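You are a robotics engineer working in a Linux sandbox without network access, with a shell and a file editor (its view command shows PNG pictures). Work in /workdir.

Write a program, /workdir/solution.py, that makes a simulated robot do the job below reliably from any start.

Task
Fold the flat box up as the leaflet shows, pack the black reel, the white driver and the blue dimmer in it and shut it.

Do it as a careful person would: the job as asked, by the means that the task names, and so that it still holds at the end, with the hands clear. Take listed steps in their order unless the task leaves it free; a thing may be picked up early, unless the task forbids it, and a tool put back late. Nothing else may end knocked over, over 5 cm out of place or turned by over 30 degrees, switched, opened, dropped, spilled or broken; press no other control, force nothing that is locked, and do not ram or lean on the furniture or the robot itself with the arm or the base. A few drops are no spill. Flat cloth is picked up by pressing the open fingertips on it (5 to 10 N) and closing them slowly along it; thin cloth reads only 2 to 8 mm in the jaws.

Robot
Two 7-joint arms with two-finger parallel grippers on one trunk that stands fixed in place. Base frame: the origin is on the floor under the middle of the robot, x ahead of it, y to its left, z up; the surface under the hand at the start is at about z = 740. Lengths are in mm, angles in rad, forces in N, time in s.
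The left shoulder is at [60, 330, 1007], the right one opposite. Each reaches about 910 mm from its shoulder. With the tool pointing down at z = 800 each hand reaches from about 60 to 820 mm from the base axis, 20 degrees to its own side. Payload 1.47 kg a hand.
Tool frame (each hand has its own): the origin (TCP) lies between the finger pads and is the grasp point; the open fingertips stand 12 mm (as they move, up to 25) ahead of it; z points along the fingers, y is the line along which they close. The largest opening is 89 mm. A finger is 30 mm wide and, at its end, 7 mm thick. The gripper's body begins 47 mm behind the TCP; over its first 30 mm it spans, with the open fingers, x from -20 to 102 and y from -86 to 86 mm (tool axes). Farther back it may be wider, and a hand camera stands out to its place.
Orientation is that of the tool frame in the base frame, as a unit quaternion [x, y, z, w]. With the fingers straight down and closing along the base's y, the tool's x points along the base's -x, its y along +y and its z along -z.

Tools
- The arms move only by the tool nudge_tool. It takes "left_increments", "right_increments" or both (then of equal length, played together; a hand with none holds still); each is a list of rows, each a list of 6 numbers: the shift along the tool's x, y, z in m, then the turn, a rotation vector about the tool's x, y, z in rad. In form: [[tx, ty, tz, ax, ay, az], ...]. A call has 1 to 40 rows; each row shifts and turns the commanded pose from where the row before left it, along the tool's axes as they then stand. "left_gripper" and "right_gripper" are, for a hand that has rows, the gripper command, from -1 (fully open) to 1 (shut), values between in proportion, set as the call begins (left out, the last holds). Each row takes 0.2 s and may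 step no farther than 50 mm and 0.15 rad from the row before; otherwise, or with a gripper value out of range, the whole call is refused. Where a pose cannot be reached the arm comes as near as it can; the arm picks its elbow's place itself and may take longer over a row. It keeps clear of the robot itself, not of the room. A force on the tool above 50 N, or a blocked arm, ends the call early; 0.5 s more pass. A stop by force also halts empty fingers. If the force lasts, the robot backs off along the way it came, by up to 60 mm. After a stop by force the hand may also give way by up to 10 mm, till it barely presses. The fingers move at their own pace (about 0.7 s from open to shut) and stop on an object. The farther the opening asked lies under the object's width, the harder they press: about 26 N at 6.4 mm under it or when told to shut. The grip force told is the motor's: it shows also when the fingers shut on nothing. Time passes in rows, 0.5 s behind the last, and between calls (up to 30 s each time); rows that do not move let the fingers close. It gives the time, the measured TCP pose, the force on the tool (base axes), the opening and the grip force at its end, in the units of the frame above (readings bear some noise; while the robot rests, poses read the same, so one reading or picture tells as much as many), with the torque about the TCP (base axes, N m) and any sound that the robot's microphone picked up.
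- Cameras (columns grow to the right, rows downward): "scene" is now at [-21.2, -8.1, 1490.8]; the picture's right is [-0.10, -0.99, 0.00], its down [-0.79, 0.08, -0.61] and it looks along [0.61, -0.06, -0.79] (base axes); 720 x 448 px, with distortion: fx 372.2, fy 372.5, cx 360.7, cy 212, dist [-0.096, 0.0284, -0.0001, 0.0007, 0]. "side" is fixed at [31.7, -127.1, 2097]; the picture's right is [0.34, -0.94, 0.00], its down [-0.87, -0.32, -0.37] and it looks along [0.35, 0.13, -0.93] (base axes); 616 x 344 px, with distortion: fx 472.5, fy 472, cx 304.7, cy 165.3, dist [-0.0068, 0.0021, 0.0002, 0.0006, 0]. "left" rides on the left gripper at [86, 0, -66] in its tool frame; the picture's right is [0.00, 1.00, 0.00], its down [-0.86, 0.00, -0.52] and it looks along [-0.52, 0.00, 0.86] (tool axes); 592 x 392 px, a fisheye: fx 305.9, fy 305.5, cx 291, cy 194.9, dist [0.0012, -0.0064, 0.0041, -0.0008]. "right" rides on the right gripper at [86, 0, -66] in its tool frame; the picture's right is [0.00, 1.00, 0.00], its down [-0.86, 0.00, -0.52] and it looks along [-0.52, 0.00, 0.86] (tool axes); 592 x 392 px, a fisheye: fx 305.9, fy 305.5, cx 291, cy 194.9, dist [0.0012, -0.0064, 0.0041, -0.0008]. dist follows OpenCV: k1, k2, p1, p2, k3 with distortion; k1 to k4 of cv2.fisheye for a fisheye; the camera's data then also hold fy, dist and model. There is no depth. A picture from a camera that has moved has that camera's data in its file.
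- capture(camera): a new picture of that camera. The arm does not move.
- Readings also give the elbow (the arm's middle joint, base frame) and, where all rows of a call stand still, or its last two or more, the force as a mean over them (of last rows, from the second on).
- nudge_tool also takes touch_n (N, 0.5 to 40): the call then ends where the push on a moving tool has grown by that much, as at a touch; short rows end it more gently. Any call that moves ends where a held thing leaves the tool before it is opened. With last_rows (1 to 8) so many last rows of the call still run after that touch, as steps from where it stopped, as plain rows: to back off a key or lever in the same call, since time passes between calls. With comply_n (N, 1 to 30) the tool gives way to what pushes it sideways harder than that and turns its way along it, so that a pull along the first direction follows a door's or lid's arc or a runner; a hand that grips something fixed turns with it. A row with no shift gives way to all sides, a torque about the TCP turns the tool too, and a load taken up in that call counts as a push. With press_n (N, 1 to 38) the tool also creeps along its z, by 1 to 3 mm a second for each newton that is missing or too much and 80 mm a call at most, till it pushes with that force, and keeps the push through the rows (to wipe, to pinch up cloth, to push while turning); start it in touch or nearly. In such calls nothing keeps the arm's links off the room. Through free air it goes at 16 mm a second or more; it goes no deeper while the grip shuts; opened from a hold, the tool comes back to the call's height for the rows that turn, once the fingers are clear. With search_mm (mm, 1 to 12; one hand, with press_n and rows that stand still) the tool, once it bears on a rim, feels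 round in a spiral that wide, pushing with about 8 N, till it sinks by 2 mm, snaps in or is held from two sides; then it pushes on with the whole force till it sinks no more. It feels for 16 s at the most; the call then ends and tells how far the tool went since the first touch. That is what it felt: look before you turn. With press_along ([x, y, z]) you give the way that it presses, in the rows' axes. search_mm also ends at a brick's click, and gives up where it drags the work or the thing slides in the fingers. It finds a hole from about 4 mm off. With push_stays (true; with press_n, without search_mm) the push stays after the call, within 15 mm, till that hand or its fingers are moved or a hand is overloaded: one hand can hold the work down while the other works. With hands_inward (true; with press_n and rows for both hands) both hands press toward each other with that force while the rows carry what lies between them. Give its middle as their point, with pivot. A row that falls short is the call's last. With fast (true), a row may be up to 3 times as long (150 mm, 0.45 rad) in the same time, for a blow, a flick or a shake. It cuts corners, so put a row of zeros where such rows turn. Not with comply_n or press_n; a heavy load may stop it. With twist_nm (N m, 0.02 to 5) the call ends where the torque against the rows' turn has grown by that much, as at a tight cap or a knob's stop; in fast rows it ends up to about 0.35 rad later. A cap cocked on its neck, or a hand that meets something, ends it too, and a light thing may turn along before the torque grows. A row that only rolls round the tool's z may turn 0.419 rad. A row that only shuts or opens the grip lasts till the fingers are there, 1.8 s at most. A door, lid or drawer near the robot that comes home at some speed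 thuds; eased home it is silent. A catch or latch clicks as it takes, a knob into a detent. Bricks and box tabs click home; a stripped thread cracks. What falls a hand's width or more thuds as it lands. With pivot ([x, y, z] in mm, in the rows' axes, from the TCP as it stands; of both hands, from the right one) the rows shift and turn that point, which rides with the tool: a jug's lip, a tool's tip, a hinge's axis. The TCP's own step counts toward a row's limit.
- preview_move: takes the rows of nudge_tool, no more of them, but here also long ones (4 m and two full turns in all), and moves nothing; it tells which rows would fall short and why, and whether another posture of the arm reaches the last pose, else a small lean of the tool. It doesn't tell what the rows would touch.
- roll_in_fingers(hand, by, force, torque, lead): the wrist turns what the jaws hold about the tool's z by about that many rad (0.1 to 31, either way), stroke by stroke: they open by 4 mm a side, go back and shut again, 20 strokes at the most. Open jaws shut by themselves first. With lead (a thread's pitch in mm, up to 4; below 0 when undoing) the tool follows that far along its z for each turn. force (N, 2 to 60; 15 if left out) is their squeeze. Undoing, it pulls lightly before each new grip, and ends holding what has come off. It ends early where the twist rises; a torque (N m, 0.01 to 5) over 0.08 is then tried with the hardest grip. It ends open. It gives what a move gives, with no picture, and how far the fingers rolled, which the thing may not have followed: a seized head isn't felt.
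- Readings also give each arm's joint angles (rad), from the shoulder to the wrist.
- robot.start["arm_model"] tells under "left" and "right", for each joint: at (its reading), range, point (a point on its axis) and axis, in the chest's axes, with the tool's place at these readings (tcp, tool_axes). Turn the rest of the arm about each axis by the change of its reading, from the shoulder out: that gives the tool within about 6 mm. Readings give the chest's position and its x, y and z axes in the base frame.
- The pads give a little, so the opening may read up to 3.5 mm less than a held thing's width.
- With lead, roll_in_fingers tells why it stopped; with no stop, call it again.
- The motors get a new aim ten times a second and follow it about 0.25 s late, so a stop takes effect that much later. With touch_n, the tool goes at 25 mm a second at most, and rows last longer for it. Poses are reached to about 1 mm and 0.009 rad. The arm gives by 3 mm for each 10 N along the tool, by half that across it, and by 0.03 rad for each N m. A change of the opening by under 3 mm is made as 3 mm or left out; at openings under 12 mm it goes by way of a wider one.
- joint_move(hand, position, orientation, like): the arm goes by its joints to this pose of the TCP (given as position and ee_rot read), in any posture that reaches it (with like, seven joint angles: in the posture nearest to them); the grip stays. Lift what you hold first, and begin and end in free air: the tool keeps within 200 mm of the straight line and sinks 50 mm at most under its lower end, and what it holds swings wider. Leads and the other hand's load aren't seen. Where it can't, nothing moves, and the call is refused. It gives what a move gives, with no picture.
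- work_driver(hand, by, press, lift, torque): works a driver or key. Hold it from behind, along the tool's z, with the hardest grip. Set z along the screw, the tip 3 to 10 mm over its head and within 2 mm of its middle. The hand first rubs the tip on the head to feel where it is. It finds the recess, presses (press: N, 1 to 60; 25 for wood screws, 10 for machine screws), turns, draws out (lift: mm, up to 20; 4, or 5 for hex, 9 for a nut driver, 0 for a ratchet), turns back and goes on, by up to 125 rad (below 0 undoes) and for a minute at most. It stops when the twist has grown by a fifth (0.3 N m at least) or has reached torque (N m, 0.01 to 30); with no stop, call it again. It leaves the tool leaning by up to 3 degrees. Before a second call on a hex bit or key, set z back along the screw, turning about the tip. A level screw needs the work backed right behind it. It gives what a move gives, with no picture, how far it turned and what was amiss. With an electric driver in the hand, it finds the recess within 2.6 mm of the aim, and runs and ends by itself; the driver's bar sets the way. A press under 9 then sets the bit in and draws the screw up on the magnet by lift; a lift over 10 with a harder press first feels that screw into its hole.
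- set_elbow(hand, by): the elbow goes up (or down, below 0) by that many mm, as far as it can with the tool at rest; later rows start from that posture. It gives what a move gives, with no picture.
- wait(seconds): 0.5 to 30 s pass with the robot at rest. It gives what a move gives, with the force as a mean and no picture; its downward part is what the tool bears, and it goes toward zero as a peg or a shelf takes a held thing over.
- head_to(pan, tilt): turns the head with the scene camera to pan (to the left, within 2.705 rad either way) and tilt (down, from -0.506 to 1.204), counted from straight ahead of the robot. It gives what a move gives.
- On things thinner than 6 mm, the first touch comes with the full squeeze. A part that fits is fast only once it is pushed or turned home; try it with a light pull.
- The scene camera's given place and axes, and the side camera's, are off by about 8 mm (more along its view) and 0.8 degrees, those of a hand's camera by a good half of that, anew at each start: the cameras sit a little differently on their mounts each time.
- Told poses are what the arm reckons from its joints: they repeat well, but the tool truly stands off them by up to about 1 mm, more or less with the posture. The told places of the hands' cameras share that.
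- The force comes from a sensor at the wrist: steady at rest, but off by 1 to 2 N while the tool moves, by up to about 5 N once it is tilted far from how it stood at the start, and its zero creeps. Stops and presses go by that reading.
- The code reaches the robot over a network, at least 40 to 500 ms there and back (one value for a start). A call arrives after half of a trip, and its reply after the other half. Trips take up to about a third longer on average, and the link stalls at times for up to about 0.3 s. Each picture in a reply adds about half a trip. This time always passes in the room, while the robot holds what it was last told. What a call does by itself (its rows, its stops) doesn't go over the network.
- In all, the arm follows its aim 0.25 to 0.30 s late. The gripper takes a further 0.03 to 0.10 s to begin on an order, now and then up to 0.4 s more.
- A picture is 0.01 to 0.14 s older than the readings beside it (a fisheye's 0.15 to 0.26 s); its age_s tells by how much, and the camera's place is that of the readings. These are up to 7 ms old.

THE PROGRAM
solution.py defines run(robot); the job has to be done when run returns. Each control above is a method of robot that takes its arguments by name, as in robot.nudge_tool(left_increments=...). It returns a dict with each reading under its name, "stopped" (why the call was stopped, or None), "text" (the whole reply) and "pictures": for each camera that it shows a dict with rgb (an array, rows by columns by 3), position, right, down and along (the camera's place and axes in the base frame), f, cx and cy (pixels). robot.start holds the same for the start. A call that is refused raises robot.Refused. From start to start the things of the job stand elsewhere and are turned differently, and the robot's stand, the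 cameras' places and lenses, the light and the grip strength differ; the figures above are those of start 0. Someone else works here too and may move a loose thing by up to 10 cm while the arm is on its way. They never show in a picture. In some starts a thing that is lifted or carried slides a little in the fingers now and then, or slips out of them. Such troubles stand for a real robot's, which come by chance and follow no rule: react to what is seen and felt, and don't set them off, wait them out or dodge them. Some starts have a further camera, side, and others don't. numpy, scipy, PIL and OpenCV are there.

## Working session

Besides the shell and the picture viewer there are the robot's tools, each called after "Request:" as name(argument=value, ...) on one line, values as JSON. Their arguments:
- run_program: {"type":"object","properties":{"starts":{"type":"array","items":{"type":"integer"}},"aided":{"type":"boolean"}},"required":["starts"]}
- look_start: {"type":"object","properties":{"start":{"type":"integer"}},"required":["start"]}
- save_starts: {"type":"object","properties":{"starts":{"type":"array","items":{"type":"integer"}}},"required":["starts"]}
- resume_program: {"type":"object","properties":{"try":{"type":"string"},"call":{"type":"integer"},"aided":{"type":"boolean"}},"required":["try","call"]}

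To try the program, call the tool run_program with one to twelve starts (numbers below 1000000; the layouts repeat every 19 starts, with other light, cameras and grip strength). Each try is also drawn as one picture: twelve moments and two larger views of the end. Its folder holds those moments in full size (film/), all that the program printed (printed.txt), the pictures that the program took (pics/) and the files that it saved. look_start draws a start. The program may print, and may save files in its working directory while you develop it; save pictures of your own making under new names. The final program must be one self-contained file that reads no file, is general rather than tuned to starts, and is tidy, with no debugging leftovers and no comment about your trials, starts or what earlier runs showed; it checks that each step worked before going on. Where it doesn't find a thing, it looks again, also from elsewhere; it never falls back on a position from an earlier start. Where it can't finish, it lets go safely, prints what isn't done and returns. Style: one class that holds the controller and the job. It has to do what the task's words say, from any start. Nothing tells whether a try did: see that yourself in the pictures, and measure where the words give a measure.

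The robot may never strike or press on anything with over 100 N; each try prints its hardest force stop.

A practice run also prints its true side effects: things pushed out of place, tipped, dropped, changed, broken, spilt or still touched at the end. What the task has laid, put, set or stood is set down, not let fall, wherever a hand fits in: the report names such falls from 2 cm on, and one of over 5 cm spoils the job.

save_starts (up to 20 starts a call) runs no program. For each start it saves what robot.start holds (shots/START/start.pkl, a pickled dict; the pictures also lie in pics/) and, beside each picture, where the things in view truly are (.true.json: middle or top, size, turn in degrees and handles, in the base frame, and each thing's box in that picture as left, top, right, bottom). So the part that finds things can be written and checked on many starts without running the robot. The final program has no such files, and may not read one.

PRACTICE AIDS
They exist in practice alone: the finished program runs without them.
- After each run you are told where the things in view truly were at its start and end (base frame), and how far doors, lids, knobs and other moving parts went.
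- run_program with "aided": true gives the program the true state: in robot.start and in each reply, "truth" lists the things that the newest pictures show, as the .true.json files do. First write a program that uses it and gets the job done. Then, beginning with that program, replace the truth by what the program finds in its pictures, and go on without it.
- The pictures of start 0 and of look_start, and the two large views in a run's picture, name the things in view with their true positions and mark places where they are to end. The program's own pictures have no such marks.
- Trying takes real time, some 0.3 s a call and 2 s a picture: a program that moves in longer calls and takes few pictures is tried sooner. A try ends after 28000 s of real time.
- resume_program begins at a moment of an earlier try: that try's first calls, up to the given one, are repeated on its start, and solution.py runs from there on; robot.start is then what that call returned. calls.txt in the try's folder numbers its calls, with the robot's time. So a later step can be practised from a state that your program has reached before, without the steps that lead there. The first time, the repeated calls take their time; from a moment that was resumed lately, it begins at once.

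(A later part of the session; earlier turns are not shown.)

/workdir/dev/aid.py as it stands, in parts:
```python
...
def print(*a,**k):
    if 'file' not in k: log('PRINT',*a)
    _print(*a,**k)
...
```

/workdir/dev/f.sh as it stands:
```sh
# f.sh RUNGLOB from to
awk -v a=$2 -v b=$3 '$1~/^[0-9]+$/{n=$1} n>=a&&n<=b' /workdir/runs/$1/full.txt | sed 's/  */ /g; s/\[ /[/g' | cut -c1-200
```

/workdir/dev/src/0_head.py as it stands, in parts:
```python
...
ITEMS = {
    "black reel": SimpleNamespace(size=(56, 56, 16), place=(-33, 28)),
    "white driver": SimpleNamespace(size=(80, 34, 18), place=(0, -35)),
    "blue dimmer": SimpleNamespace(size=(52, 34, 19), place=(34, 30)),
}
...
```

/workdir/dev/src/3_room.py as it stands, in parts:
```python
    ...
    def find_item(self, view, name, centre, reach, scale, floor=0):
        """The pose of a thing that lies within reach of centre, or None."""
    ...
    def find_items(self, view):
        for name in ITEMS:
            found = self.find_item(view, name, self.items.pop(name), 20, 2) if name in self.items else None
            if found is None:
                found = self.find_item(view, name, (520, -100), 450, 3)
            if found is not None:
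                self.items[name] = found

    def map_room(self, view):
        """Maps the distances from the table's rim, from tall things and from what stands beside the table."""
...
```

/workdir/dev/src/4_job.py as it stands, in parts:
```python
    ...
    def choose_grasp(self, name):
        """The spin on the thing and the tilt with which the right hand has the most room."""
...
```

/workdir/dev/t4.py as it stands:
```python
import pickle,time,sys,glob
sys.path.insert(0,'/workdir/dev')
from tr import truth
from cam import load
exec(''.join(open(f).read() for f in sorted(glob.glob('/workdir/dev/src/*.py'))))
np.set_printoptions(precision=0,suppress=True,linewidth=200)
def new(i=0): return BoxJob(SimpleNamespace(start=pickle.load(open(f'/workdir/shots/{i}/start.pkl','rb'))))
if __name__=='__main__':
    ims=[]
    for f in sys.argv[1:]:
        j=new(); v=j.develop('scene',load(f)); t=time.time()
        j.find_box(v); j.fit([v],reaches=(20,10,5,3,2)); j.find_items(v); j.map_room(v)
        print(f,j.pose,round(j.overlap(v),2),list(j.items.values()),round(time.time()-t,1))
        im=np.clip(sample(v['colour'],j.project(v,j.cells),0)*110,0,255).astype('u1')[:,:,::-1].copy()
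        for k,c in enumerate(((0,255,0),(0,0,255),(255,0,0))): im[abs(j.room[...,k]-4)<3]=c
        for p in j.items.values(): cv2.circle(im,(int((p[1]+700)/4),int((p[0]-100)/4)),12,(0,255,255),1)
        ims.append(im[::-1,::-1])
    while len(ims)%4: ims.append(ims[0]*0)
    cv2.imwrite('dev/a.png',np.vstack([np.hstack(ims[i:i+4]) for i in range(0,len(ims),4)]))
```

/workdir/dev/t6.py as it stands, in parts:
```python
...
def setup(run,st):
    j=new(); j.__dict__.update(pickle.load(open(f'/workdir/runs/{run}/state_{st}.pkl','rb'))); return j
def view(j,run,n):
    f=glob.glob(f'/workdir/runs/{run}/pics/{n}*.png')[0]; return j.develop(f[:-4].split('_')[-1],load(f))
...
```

Request:
resume_program(try="034_start8", call=490, aided=true)

```text
start 8: the program ran to its end; ended at 1173 s after 3 calls; force stops 1, the hardest at 57 N; side effects: none; picture: runs/035_start8/film.png
truly, at the start (base frame, mm): flat box middle [485.0, 221.0, 741.0], turned 21.0 degrees; black reel middle [461.0, -184.0, 748.0], turned 150.0 degrees; flat box inside top [484.0, 223.0, 743.0], turned 21.0 degrees; white driver middle [448.0, -22.0, 749.0], turned -168.0 degrees; blue dimmer middle [703.0, -60.0, 749.0], turned -64.0 degrees; flat box left back ear middle [346.0, 287.0, 741.0], turned to 0.0 degrees (shut 90.0, open 0.0); flat box left side middle [386.0, 183.0, 741.0], turned to 0.0 degrees (shut 90.0, open 0.0); flat box back wall middle [445.0, 325.0, 741.0], turned to -0.0 degrees (shut 90.0, open 0.0); flat box left front ear middle [426.0, 78.0, 741.0], turned to -0.0 degrees (shut 90.0, open 0.0); flat box left lid wing middle [316.0, 393.0, 741.0], turned to 0.0 degrees (shut 90.0, open 0.0); flat box inner wall middle [544.0, 66.0, 741.0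], turned to -0.0 degrees (shut 90.0, open 0.0); flat box lid middle [407.0, 424.0, 741.0], turned to -0.0 degrees (shut 90.0, open 0.0); flat box wall top middle [535.0, 91.0, 741.0], turned to -0.0 degrees (shut 90.0, open 0.0); flat box right back ear middle [544.0, 363.0, 741.0], turned to 0.0 degrees (shut 90.0, open 0.0); flat box front wall middle [525.0, 117.0, 741.0], turned to -0.0 degrees (shut 90.0, open 0.0); flat box right side middle [584.0, 259.0, 741.0], turned to -0.0 degrees (shut 90.0, open 0.0)
truly, at the end (base frame, mm): flat box middle [595.0, -95.0, 742.0], turned 13.0 degrees; black reel middle [472.0, -274.0, 748.0], turned 157.0 degrees; flat box inside top [595.0, -93.0, 743.0], turned 13.0 degrees; white driver middle [423.0, -312.0, 749.0], turned 173.0 degrees; blue dimmer middle [703.0, -60.0, 749.0], turned -64.0 degrees; flat box inner wall middle [617.0, -189.0, 794.0], turned to 51.1 degrees (shut 90.0, open 0.0); flat box back wall middle [570.0, 14.0, 741.0], turned to -0.0 degrees (shut 90.0, open 0.0); flat box right front ear middle [664.0, -164.0, 765.0], turned to 91.9 degrees (shut 90.0, open 0.0); flat box lid middle [547.0, 117.0, 741.0], turned to 0.0 degrees (shut 90.0, open 0.0); flat box front wall middle [618.0, -196.0, 759.0], turned to 46.3 degrees (shut 90.0, open 0.0); flat box left front ear middle [563.0, -186.0, 766.0], turned to 92.5 degrees (shut 90.0, open 0.0); flat box right side middle [674.0, -77.0, 766.0], turned to 91.5 degrees (shut 90.0, open 0.0); flat box wall top middle [622.0, -211.0, 780.0], turned to 57.6 degrees (shut 90.0, open 0.0); flat box left back ear middle [524.0, -27.0, 766.0], turned to 93.8 degrees (shut 90.0, open 0.0); flat box right back ear middle [629.0, -3.0, 765.0], turned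 to 92.5 degrees (shut 90.0, open 0.0); flat box left lid wing middle [472.0, 103.0, 760.0], turned to 94.8 degrees (shut 90.0, open 0.0)
truly, parts that move: flat box left back ear turns from 90 (shut) to 0 (open) degrees: 0 at the start, -70.9 to 165 on the way, 93.8 at the end; flat box left side turns from 90 (shut) to 0 (open) degrees: 0 at the start, 0 to 158.4 on the way, 90.6 at the end; flat box back wall turns from 90 (shut) to 0 (open) degrees: -0 at the start, -0.8 to 0.1 on the way, -0 at the end; flat box left front ear turns from 90 (shut) to 0 (open) degrees: -0 at the start, -71 to 162.3 on the way, 92.5 at the end; flat box left lid wing turns from 90 (shut) to 0 (open) degrees: 0 at the start, 0 to 161 on the way, 94.8 at the end; flat box inner wall turns from 90 (shut) to 0 (open) degrees: -0 at the start, -0 to 90.1 on the way, 51.1 at the end; flat box lid turns from 90 (shut) to 0 (open) degrees: -0 at the start, -0.1 to 0.9 on the way, 0 at the end; flat box wall top turns from 90 (shut) to 0 (open) degrees: -0 at the start, -0 to 98.6 on the way, 57.6 at the end
```

```bash
cd /workdir && cat runs/035*/full.txt; python3 - <<'E'
import cv2,glob,numpy as np
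f=sorted(glob.glob('/workdir/runs/035*/pics/*.png')); print(f)
a=cv2.imread([x for x in f if 'scene' in x][-1])[40:236,260:556]
cv2.imwrite('/workdir/dev/a.png',np.hstack([cv2.resize(a,(592,392),interpolation=cv2.INTER_CUBIC),cv2.imread([x for x in f if 'left' in x][-1])]))
E
```

```text
1 exp  L[  1.6 100.1  41.2] F[ 0.1  0.4 -0.2] w69.9 R[  6.4 -80.3  52.4] F[-0.  -0.  -0.2] w0.0 IW=51 FFE=92 FW=46 NFE=92 FS=92 WT=58 NBE=94 FBE=92 NWg=95 reel[ 472 -274  748]/157 iver[ 423 -312  749]/173 mmer[703 -60 749]/-64 [595. -95.  13.]
2 exp  L[  1.6 100.1  41.2] F[ 0.1  0.4 -0.2] w69.9 R[  6.4 -80.3  52.4] F[-0.  -0.  -0.2] w0.0 
3 exp  L[  1.6 100.1  41.2] F[ 0.1  0.4 -0.2] w69.9 R[  6.4 -80.3  52.4] F[-0.  -0.  -0.2] w0.0 
{'name': 'flat box back wall', 'centre': [570.0, 14.0, 741.0], 'moves': 'turns', 'axis': [0.97, 0.22, 0.0], 'pivot': [576.0, -10.0, 742.0], 'now': -0.0, 'shut_open': [90.0, 0.0]}
{'name': 'flat box lid', 'centre': [547.0, 117.0, 741.0], 'moves': 'turns', 'axis': [0.97, 0.22, 0.0], 'pivot': [565.0, 37.0, 741.0], 'now': 0.0, 'shut_open': [90.0, 0.0]}
['/workdir/runs/035_start8/pics/544_scene.png', '/workdir/runs/035_start8/pics/545_right.png', '/workdir/runs/035_start8/pics/546_left.png']
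```

View /workdir/dev/a.png

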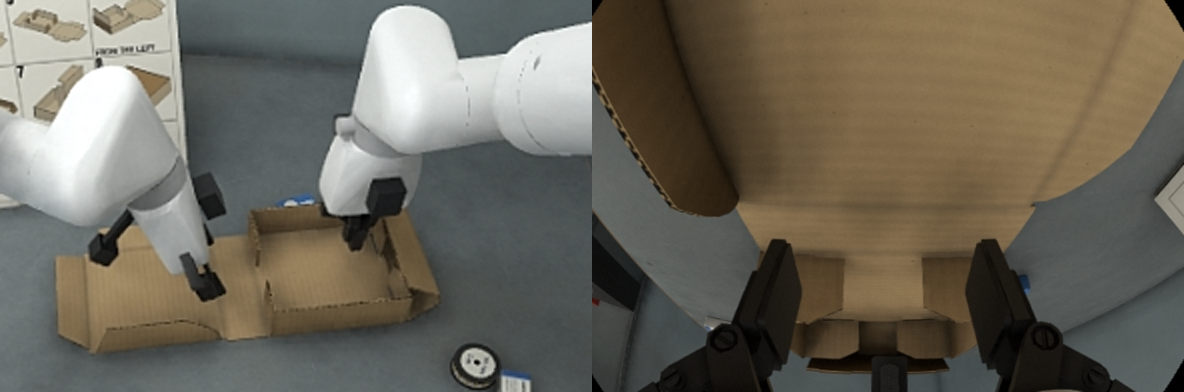

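```bash
cd /workdir; for s in 0 1 3 8; do echo $s; grep -E "^[0-9]+ slide" runs/034_start$s/full.txt | sed 's/  */ /g; s/\[ /[/g; s/ w0.0//g' | head -10; done; sh dev/f.sh 034_start0 270 296 | grep -v "^ J\|TRACK\|rise" | sed 's/L\[[^R]*R/R/'
```

```text
0
136 slide [506.5 104.2 35.3] -> [482.5 92.2 -12. ]
146 slide L[112.9 124.8 3.5] F[4. -6.1 -13.5] R[-24.5 4.6 3.3] F[-3.5 3. -12.1] [499. 98. 11.]
153 slide [499.2 97.6 10.9] -> [483.2 97.6 -12. ]
162 slide L[59.9 170.5 3. ] F[9. -4.9 -18.3] R[-14.8 2.7 3.5] F[-4.9 2.2 -10.1] [495. 98. -2.]
169 slide [494.3 97.7 -2.2] -> [478.3 97.7 -12. ]
179 slide L[14.6 177.9 3. ] F[9.7 -2.9 -19.4] R[-15.2 -2.5 3.6] F[-6.5 1.4 -11.3] [491. 97. -6.]
185 slide [489.5 96.7 -5.4] -> [481.5 96.7 -12. ]
194 slide L[14.2 178.1 2.8] F[10.7 -3.2 -19.1] R[-5. -1.8 3.5] F[-5.8 0.2 -10.3] [488. 96. -8.]
379 slide [490.4 96.6 -9.1] -> [490.4 96.6 0. ]
387 slide L[-34.4 177.5 3.3] F[-5.8 -1.8 -10.1] R[0.5 1.9 3.4] F[2.6 0.9 -12.8] 
1
134 slide [441.9 151.3 38.2] -> [353.9 187.3 6. ]
144 slide L[50.8 237.9 2.6] F[8.1 2.8 -17.8] R[-46. 85.2 3.3] F[-4.1 4.9 -11.9] [379. 186. 16.]
150 slide [378.4 184.9 16.2] -> [378.4 196.9 -6. ]
159 slide L[79.1 178.6 2.5] F[10. -5.6 -18.7] R[7.2 11.6 3.4] F[-1.8 4.9 -11.8] [386. 197. 2.]
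166 slide [385.6 196.5 2.8] -> [361.6 196.5 0. ]
178 slide L[-17.9 181.2 2.8] F[-4.5 1. -11.8] R[-24.7 -1.7 3.2] F[-5.6 0.9 -13.5] [364. 197. 1.]
232 slide [363.4 196.6 0.9] -> [395.4 196.6 6. ]
244 slide L[17.8 177.5 2.5] F[5.9 -2.7 -16.1] R[33.6 0.2 2.9] F[7.8 2.1 -17.1] [391. 197. 4.]
349 slide [392.5 199.4 4.4] -> [520.5 19.4 24. ]
358 slide L[55. -25.2 2.5] F[0.8 -5.5 -13. ] R[116.6 -190.9 3.5] F[4.8 -5. -16.3] WT=89 IW=90 [514. 28. 21.]
3
57 slide [587.5 -3.9 2.7] -> [491.5 -15.9 -6. ]
67 slide L[-68.9 171.6 3. ] F[-5.6 -2.8 -13.4] R[-98.4 -10.5 3.5] F[-5.6 1.6 -13.1] [508. -14. -3.]
269 slide [479. -19.6 7.5] -> [583. -79.6 12. ]
277 slide L[85.8 104.1 2.6] F[3.9 -4.3 -12.8] R[99.1 -75.2 3.6] F[4.5 -2.1 -11.4] [579. -76. 12.]
8
25 slide [484.9 221.2 20.8] -> [524.9 197.2 24. ]
37 slide L[21.8 141.7 3.4] F[2.2 -8.2 -16.1] R[29.9 -37.7 3.5] F[4.5 -2.2 -14.9] [522. 200. 23.]
109 slide [525.3 202.4 24.3] -> [429.3 286.4 -12. ]
118 slide L[54.6 262.8 3.3] F[6. 2.6 -16.4] R[-49.5 120.5 3.7] F[-3. 4.9 -11.7] [459. 274. 0.]
125 slide [458.8 275.3 0.3] -> [434.8 263.3 -12. ]
137 slide L[15.3 165.3 3.3] F[6.7 -5.7 -15.7] R[-23.7 -15.5 3.7] F[-6. -0.5 -12.7] [446. 265. -7.]
165 slide [444.8 264.6 -6.8] -> [548.8 192.6 24. ]
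174 slide L[25. 91.9 3.4] F[1.6 -6.1 -13.3] R[117.5 -59.4 3.8] F[5.4 -0.4 -13.3] [532. 197. 16.]
215 slide [533.3 196.8 16.1] -> [477.3 100.8 -12. ]
227 slide L[6.7 81.9 3.2] F[0.5 -7. -14. ] R[-81.5 -75.7 3.5] F[-4.5 -3.5 -15.6] [493. 112. -6.]
270 roll_front R[-0.7 -198.6 37. ] F[0.2 0.2 0.3] w40.0 
271 roll_front R[1.6 -104. 64.9] F[-0.2 1.3 -0.3] w40.0 FW=83 WT=9 IW=2
272 roll_front R[0.8 -79. 58.6] F[1.4 3.7 -2.8] w40.5 FW=91 NFE=93 WT=26 IW=12
273 roll_front R[1.3 -66.5 38.7] F[0.8 1.6 -5.1] w40.8 WT=82 IW=30
274 roll_front R[1.4 -66.9 29.7] F[-0.3 2.1 -6.2] w41.7 WT=97
275 roll_front R[1.7 -70.1 26.2] F[1.4 2.9 -9.7] w34.0 WT=99 IW=46
 ! 276 ['stopped in row 4 (right hand): the held thing left the tool; the commanded pose is now the measured one']
276 roll_front R[1.5 -73.3 19.3] F[-0.9 0.5 0.2] w24.8 NFE=92 WT=98 FFE=92 IW=55
277 roll_front R[1.5 -73.5 19.3] F[-0.9 -0.5 0.9] w24.8 
278 roll_front R[1.3 -74.3 18.8] F[-1.2 -2.1 -2.9] w24.0 NFE=90 FFE=91 IW=57
279 roll_front R[1.5 -73.3 11. ] F[0.7 -0.5 -8.1] w25.7 FW=90 IW=60
280 roll_front R[1.3 -74.7 10.7] F[1.1 -2.9 -6.8] w23.1 FW=89 WT=93 FFE=90 IW=67
281 roll_front R[1.4 -76.4 10.7] F[-0.3 -2.4 -8.4] w19.2 WT=81 IW=85 [487. 96. -9.]
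282 roll_front R[1.5 -78. 10.6] F[0. -3.5 -8.4] w16.3 WT=75 IW=95
283 roll_front R[1.5 -78.2 10.6] F[0.2 -3.3 -8.3] w16.0 WT=74 IW=96
284 roll_front R[1.5 -79. 10.8] F[0.3 0.3 0.1] w29.9 WT=70 IW=104
285 roll_front R[-0.9 -82.5 60.8] F[-0.1 0.4 0.3] w29.9 
286 roll_front R[-0.1 -80.5 67.8] F[0.2 0.3 -0. ] w0.0 
287 press R[0.1 -79.7 58. ] F[0. 0.4 0.1] w0.0 
288 press R[0.4 -79.6 54. ] F[1.1 0.6 -3.8] w0.0 
289 press R[0.4 -79.4 53.7] F[2.6 3.1 -12.2] w0.0 FW=90
290 press R[0.4 -79.4 53.6] F[1.9 2.8 -17.3] w0.0 IW=104
291 press R[0.4 -79.5 53.6] F[1.1 0.2 -17.7] w0.0 
292 press R[0.4 -79.5 53.6] F[0.3 0.7 -20.1] w0.0 
293 roll_front R[0.4 -79.5 53.5] F[0.2 0.9 -20.3] w0.0 WT=71 IW=103
```

```bash
cd /workdir && for a in "3 242 256" "1 279 290" "8 343 352"; do set -- $a; echo $1; sh dev/f.sh 034_start$1 $2 $3 | grep -v "^ J\|TRACK\|rise" | sed 's/roll_front L\[[^R]*R/R/' | cut -c1-110; done
```

```text
3
242 R[0.9 -70.6 21.7] F[0.1 -1.3 -3.8] w32.0 NFE=91 FFE=92 IW=43
 ! 243 ['stopped in row 4 (right hand): the held thing left the tool; the commanded pose is now the measured o
243 R[0.6 -74. 18.9] F[-0.2 -0.8 -0.6] w25.1 NFE=90 IW=55
244 R[0.7 -74. 18.9] F[-0.4 0.1 -0.7] w25.1 FFE=91
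245 R[0.8 -74.7 17.6] F[-0. -1.7 -3. ] w24.1 FW=90 IW=58
246 R[2.2 -74.1 9.8] F[1.1 -1.3 -9.9] w26.1 FFE=90 IW=60
247 R[1.8 -75.9 9.9] F[2.4 -2.2 -10.4] w22.8 FW=89 WT=90 FFE=90 IW=72
248 R[1.8 -77.2 10. ] F[1.1 -3.6 -10. ] w20.1 WT=83 IW=83
249 R[1.8 -78.8 9.7] F[0.8 -4.6 -9.6] w17.2 WT=76 IW=93 [478. -20. 8.]
250 R[1.8 -79.1 9.7] F[1.2 -3.5 -10. ] w16.8 WT=75 IW=95
251 R[2. -79.3 10.1] F[0.3 0.4 -0.4] w30.4 FW=90 WT=80 IW=99
 ! 252 ['heard: click, click']
252 R[-1.5 -82.9 61.5] F[0.5 0.4 -0.3] w30.4 
253 R[0.1 -79.7 67.5] F[0.1 0.2 -0.3] w0.0 
254 press L[0.8 44.6 4.1] F[1.5 -3.4 -34.7] w0.0 R[-0.5 -79.7 58.4] F[0.1 0.3 -0.3] w0.0 
255 press L[0.8 44.4 4.1] F[1.4 -3.1 -34.3] w0.0 R[0.8 -80.2 53. ] F[1.8 0.4 -4.7] w0.0 
256 press L[0.8 44.4 4.1] F[1. -3.1 -34.1] w0.0 R[0.7 -80.1 52.8] F[3.1 1.1 -12.6] w0.0 WT=81 IW=98
1
279 R[1.2 -73.1 11.7] F[1.1 -1. -9.8] w25.7 FFE=91 IW=59
280 R[0.9 -74.2 11.6] F[0. -2.4 -9. ] w23.8 FW=89 WT=95 FFE=90 NFE=90 IW=65
281 R[1.2 -75.6 11.6] F[0.4 -3.5 -7.7] w21.1 WT=88 IW=76
282 R[1.2 -76.9 11.5] F[-0.3 -4.9 -8.9] w18.7 WT=81 IW=86
283 R[1.2 -77.1 11.5] F[0.1 -4.7 -8.9] w18.3 WT=80 IW=88
284 R[1. -77. 11.9] F[1.2 -1.5 -0.4] w30.4 FW=88 WT=80 IW=78
285 R[0.3 -80.4 67. ] F[0. 0.2 0.3] w30.4 FW=52 WT=57 IW=48
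286 R[0.3 -79.6 67.5] F[-0. -0. 0.2] w0.0 FW=50
287 press L[1.2 45.8 3.7] F[0.9 -1.3 -32.8] w0.0 R[-0.6 -80.6 59. ] F[-0. -0.2 -0.4] w0.0 WT=62 IW=51
288 press L[1.2 45.8 3.7] F[0.9 -1.6 -32.6] w0.0 R[0. -79.4 52.2] F[0.5 0.9 -3.2] w0.0 WT=66 IW=55
289 press L[1.2 45.8 3.7] F[0.7 -1.7 -32.2] w0.0 R[-0. -79.1 51.8] F[3.7 4.3 -11.7] w0.0 FFE=92 NFE=92
290 press L[1.2 45.8 3.7] F[0.6 -1.4 -32.1] w0.0 R[0.1 -78.8 51.7] F[1.7 1.6 -15.7] w0.0 FW=51 FFE=94 NFE=94
8
343 R[1.3 -75. 13.4] F[0.1 -1. -1.8] w25.1 IW=58 FFE=90
344 R[1.5 -75. 13.5] F[-2.3 -1. -1.2] w25.1 [584. -41. 11.]
345 R[2.1 -74.8 11.1] F[0.8 -1.3 -9.8] w25.8 
346 R[2.2 -76. 10.7] F[2.4 -1.4 -11.5] w24.3 IW=63 WT=96 FW=89 FFE=90
347 R[2. -77.6 10.8] F[1.4 -2.6 -10. ] w22.0 IW=74 WT=88
348 R[2.1 -78.9 11. ] F[0.9 -2.8 -11.8] w18.6 IW=86 WT=80
349 R[2.2 -82.7 10.9] F[0.8 0. -11.3] w10.6 IW=109 WT=70 FW=90
350 R[2.4 -82.9 10.8] F[-0.2 -1.2 -1.2] w30.4 IW=99 WT=80
 ! 351 ['heard: click, click']
351 R[-0.6 -79.6 66.8] F[-0.1 -1. -1.1] w30.4 
352 R[-0.6 -79.5 66.9] F[-0.3 -1.4 -1. ] w0.0 
```

```bash
cd /workdir; grep -E "reel\[|iver\[" runs/034_start8/full.txt | sed 's/  */ /g; s/\[ /[/g' | cut -c1-150 | head -24; sh dev/f.sh 034_start3 403 408 | grep -v "^ J"; sh dev/f.sh 034_start3 416 421 | grep -v "^ J";  sh dev/f.sh 034_start3 436 442 | grep -v "^ J"
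```

```text
6 travel L[16.7 41.4 192.3] F[0.6 0.6 -0.4] w88.9 reel[461 -184 748]/150 iver[448 -22 749]/-168 mmer[703 -60 749]/-64 [485. 221. 21.]
208 carry R[-143.1 -186.1 33. ] F[-0. -0.1 0.5] w33.8 iver[448 -22 779]/-168
209 travel R[-223.3 -460.8 32.2] F[-0.2 0.2 0.4] w33.8 iver[447 -308 778]/-180
210 travel R[-245. -454.9 31.9] F[-0. -0. -0.] w33.8 iver[425 -308 778]/-180
211 set_down R[-245. -454.8 2.8] F[0.3 -0.6 -1.9] w33.8 iver[424 -308 749]/-180
243 slide L[-18.2 -6.2 3.5] F[-0.4 -7.5 -15.1] w0.0 R[20.4 -181.9 3.2] F[2.3 -4.3 -18. ] w0.0 reel[471 -273 748]/157 iver[424 -312 749]/173 [496. -51.
505 pick R[-167.5 -188.8 8.9] F[0. -2.7 -5.5] w49.8 reel[472 -280 748]/157 iver[423 -316 749]/169
518 pick R[-168.6 -195.2 8.7] F[-0.2 -1.7 -4.2] w49.8 reel[472 -287 748]/155 iver[422 -319 749]/164
531 pick R[-169.6 -201.7 9.1] F[-1.8 -1.1 -4.5] w49.8 reel[472 -293 748]/154 iver[421 -322 749]/160
403 travel R[-123.3 -262.4 92.4] F[0. 0.2 0.1] w88.8 
404 pick R[-123.3 -262.4 92.4] F[-0. -0. -0.] w88.8 
405 pick R[-123. -264. 67.1] F[-0.1 0.3 -0.3] w73.9 reel[454 -373 748]/-20
406 pick R[-123.1 -263.6 6.5] F[-0.1 0.2 -0.5] w73.9 
407 pick R[-123.2 -264.9 1.1] F[-0.5 -0.2 -0.5] w48.8 
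408 pick R[-123.2 -264.9 6.5] F[-0.4 -0.1 -0.6] w73.9 
PRINT While trying to pack the black reel: the black reel is not in the jaws
416 travel R[-183.1 -264.7 92.2] F[-0.3 -0. -0.4] w88.8 
417 pick R[-183.1 -264.7 92.2] F[-0. -0. -0.] w88.8 
418 pick R[-182.9 -265.8 66.9] F[0.4 -0.5 0.1] w73.9 
419 pick R[-181.9 -266.1 7.3] F[0.3 -0.5 -0. ] w73.9 
420 pick R[-181.5 -267.4 2.3] F[0.8 -0.6 -1.9] w56.1 
421 carry R[-182.1 -267.2 70.4] F[-0. -0. 0.5] w56.1 reel[454 -373 816]/-19
436 travel R[10. -208.8 94.5] F[-0.2 0.5 0.1] w88.8 
437 pick R[10. -208.8 94.5] F[-0. -0. -0.] w88.8 
438 pick R[13.3 -208.2 65.1] F[0.4 -0.2 0.3] w52.1 
439 pick R[12.7 -207.9 4.6] F[0.5 -0.3 -0.2] w52.1 
440 pick R[13. -207.5 2.8] F[0.5 0. -2.2] w34.0 
 ! 441 ['stopped in row 5 (right hand): the held thing left the tool; the commanded pose is now the measured one']
441 carry R[12.9 -207.8 47.4] F[0.3 0.1 -0.6] w26.7 
PRINT While trying to pack the white driver: stopped in row 5 (right hand): the held thing left the tool; the commanded pose is now the measured one
442 rise R[12. -207.8 115.4] F[0.8 -0.7 0.1] w26.7 
```

```bash
cd /workdir/dev && cat >> t6.py <<'E'
def pic_at(run,call):
    import os
    caps=[int(l.split()[0]) for l in open(f'/workdir/runs/{run}/calls.txt') if 'capture' in l]
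    pics=sorted(f for f in os.listdir(f'/workdir/runs/{run}/pics') if f.endswith('png') and f[:3]!='000')
    return pics[caps.index(call)][:3]
E
grep -E "^[0-9]+ (survey|slide \[)" ../runs/034_start8/full.txt | sed -n '14,24p' | sed 's/  */ /g'| cut -c1-70; cat > t9.py <<'E'
from t6 import *
run='034_start8'; ims=[]
for c in (233,500):
    j=setup(run,272); v=view(j,run,pic_at(run,c))
    print(c,[j.find_item(v,n,(520,-100),450,3) for n in ITEMS]); print(setup(run,200).items, setup(run,511).items)
    ims.append(cv2.resize(v['rgb'][110:300,300:600,::-1],None,fx=2.5,fy=2.5,interpolation=cv2.INTER_CUBIC))
cv2.imwrite('a.png',np.hstack(ims))
E
python3 t9.py | sed 's/array//g; s/  */ /g'
```

```text
165 survey 
165 slide [444.8 264.6 -6.8] -> [548.8 192.6 24. ]
180 survey 
198 survey 
202 survey 
215 survey 
215 slide [533.3 196.8 16.1] -> [477.3 100.8 -12. ]
233 survey 
233 slide [492.2 111.5 -5.8] -> [492.2 -68.5 6. ]
250 survey 
270 survey 
233 [([ 462., -182., 0.]), ([ 423., -305., -2.]), ([699., -59., 289.])]
{'black reel': ([ 460., -183., 0.]), 'white driver': ([448., -20., 12.]), 'blue dimmer': ([701., -58., 296.])} {'black reel': ([ 471., -278., 0.]), 'white driver': ([ 423., -313., 168.])}
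500 [([ 471., -272., 0.]), ([ 423., -311., 172.]), None]
{'black reel': ([ 460., -183., 0.]), 'white driver': ([448., -20., 12.]), 'blue dimmer': ([701., -58., 296.])} {'black reel': ([ 471., -278., 0.]), 'white driver': ([ 423., -313., 168.])}
```

View /workdir/dev/a.png

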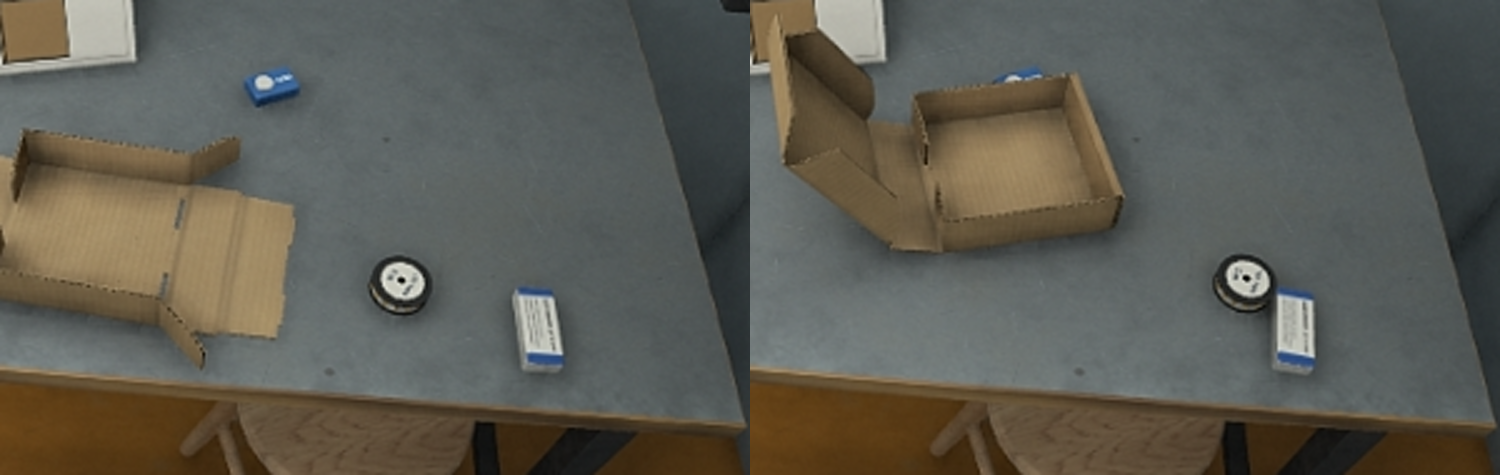

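```bash
cd /workdir/dev && cat > t9.py <<'E'
from t6 import *
run='034_start8'
j=setup(run,498); v=view(j,run,pic_at(run,500)); j.find_items(v); j.map_room(v); print(j.items,j.choose_grasp('black reel'))
v=view(j,run,pic_at(run,502)); print(j.find_item(v,'black reel',j.items['black reel'],30,.8))
cv2.imwrite('a.png',v['rgb'][:,:,::-1])
E
python3 t9.py | sed 's/array//g; s/  */ /g'; sh f.sh 034_start8 501 501
```

```text
{'black reel': ([ 471., -272., 0.]), 'white driver': ([ 423., -311., 172.])} (100, 20)
[ 470.6 -274. 0. ]
501 travel R[-168.6 -185.6 96.9] F[-0.2 -0.6 -0.4] w88.9 
 J r [3. 3. 14. 136. -28. 48. 38.] [359. 59. 31.] e1.1
```

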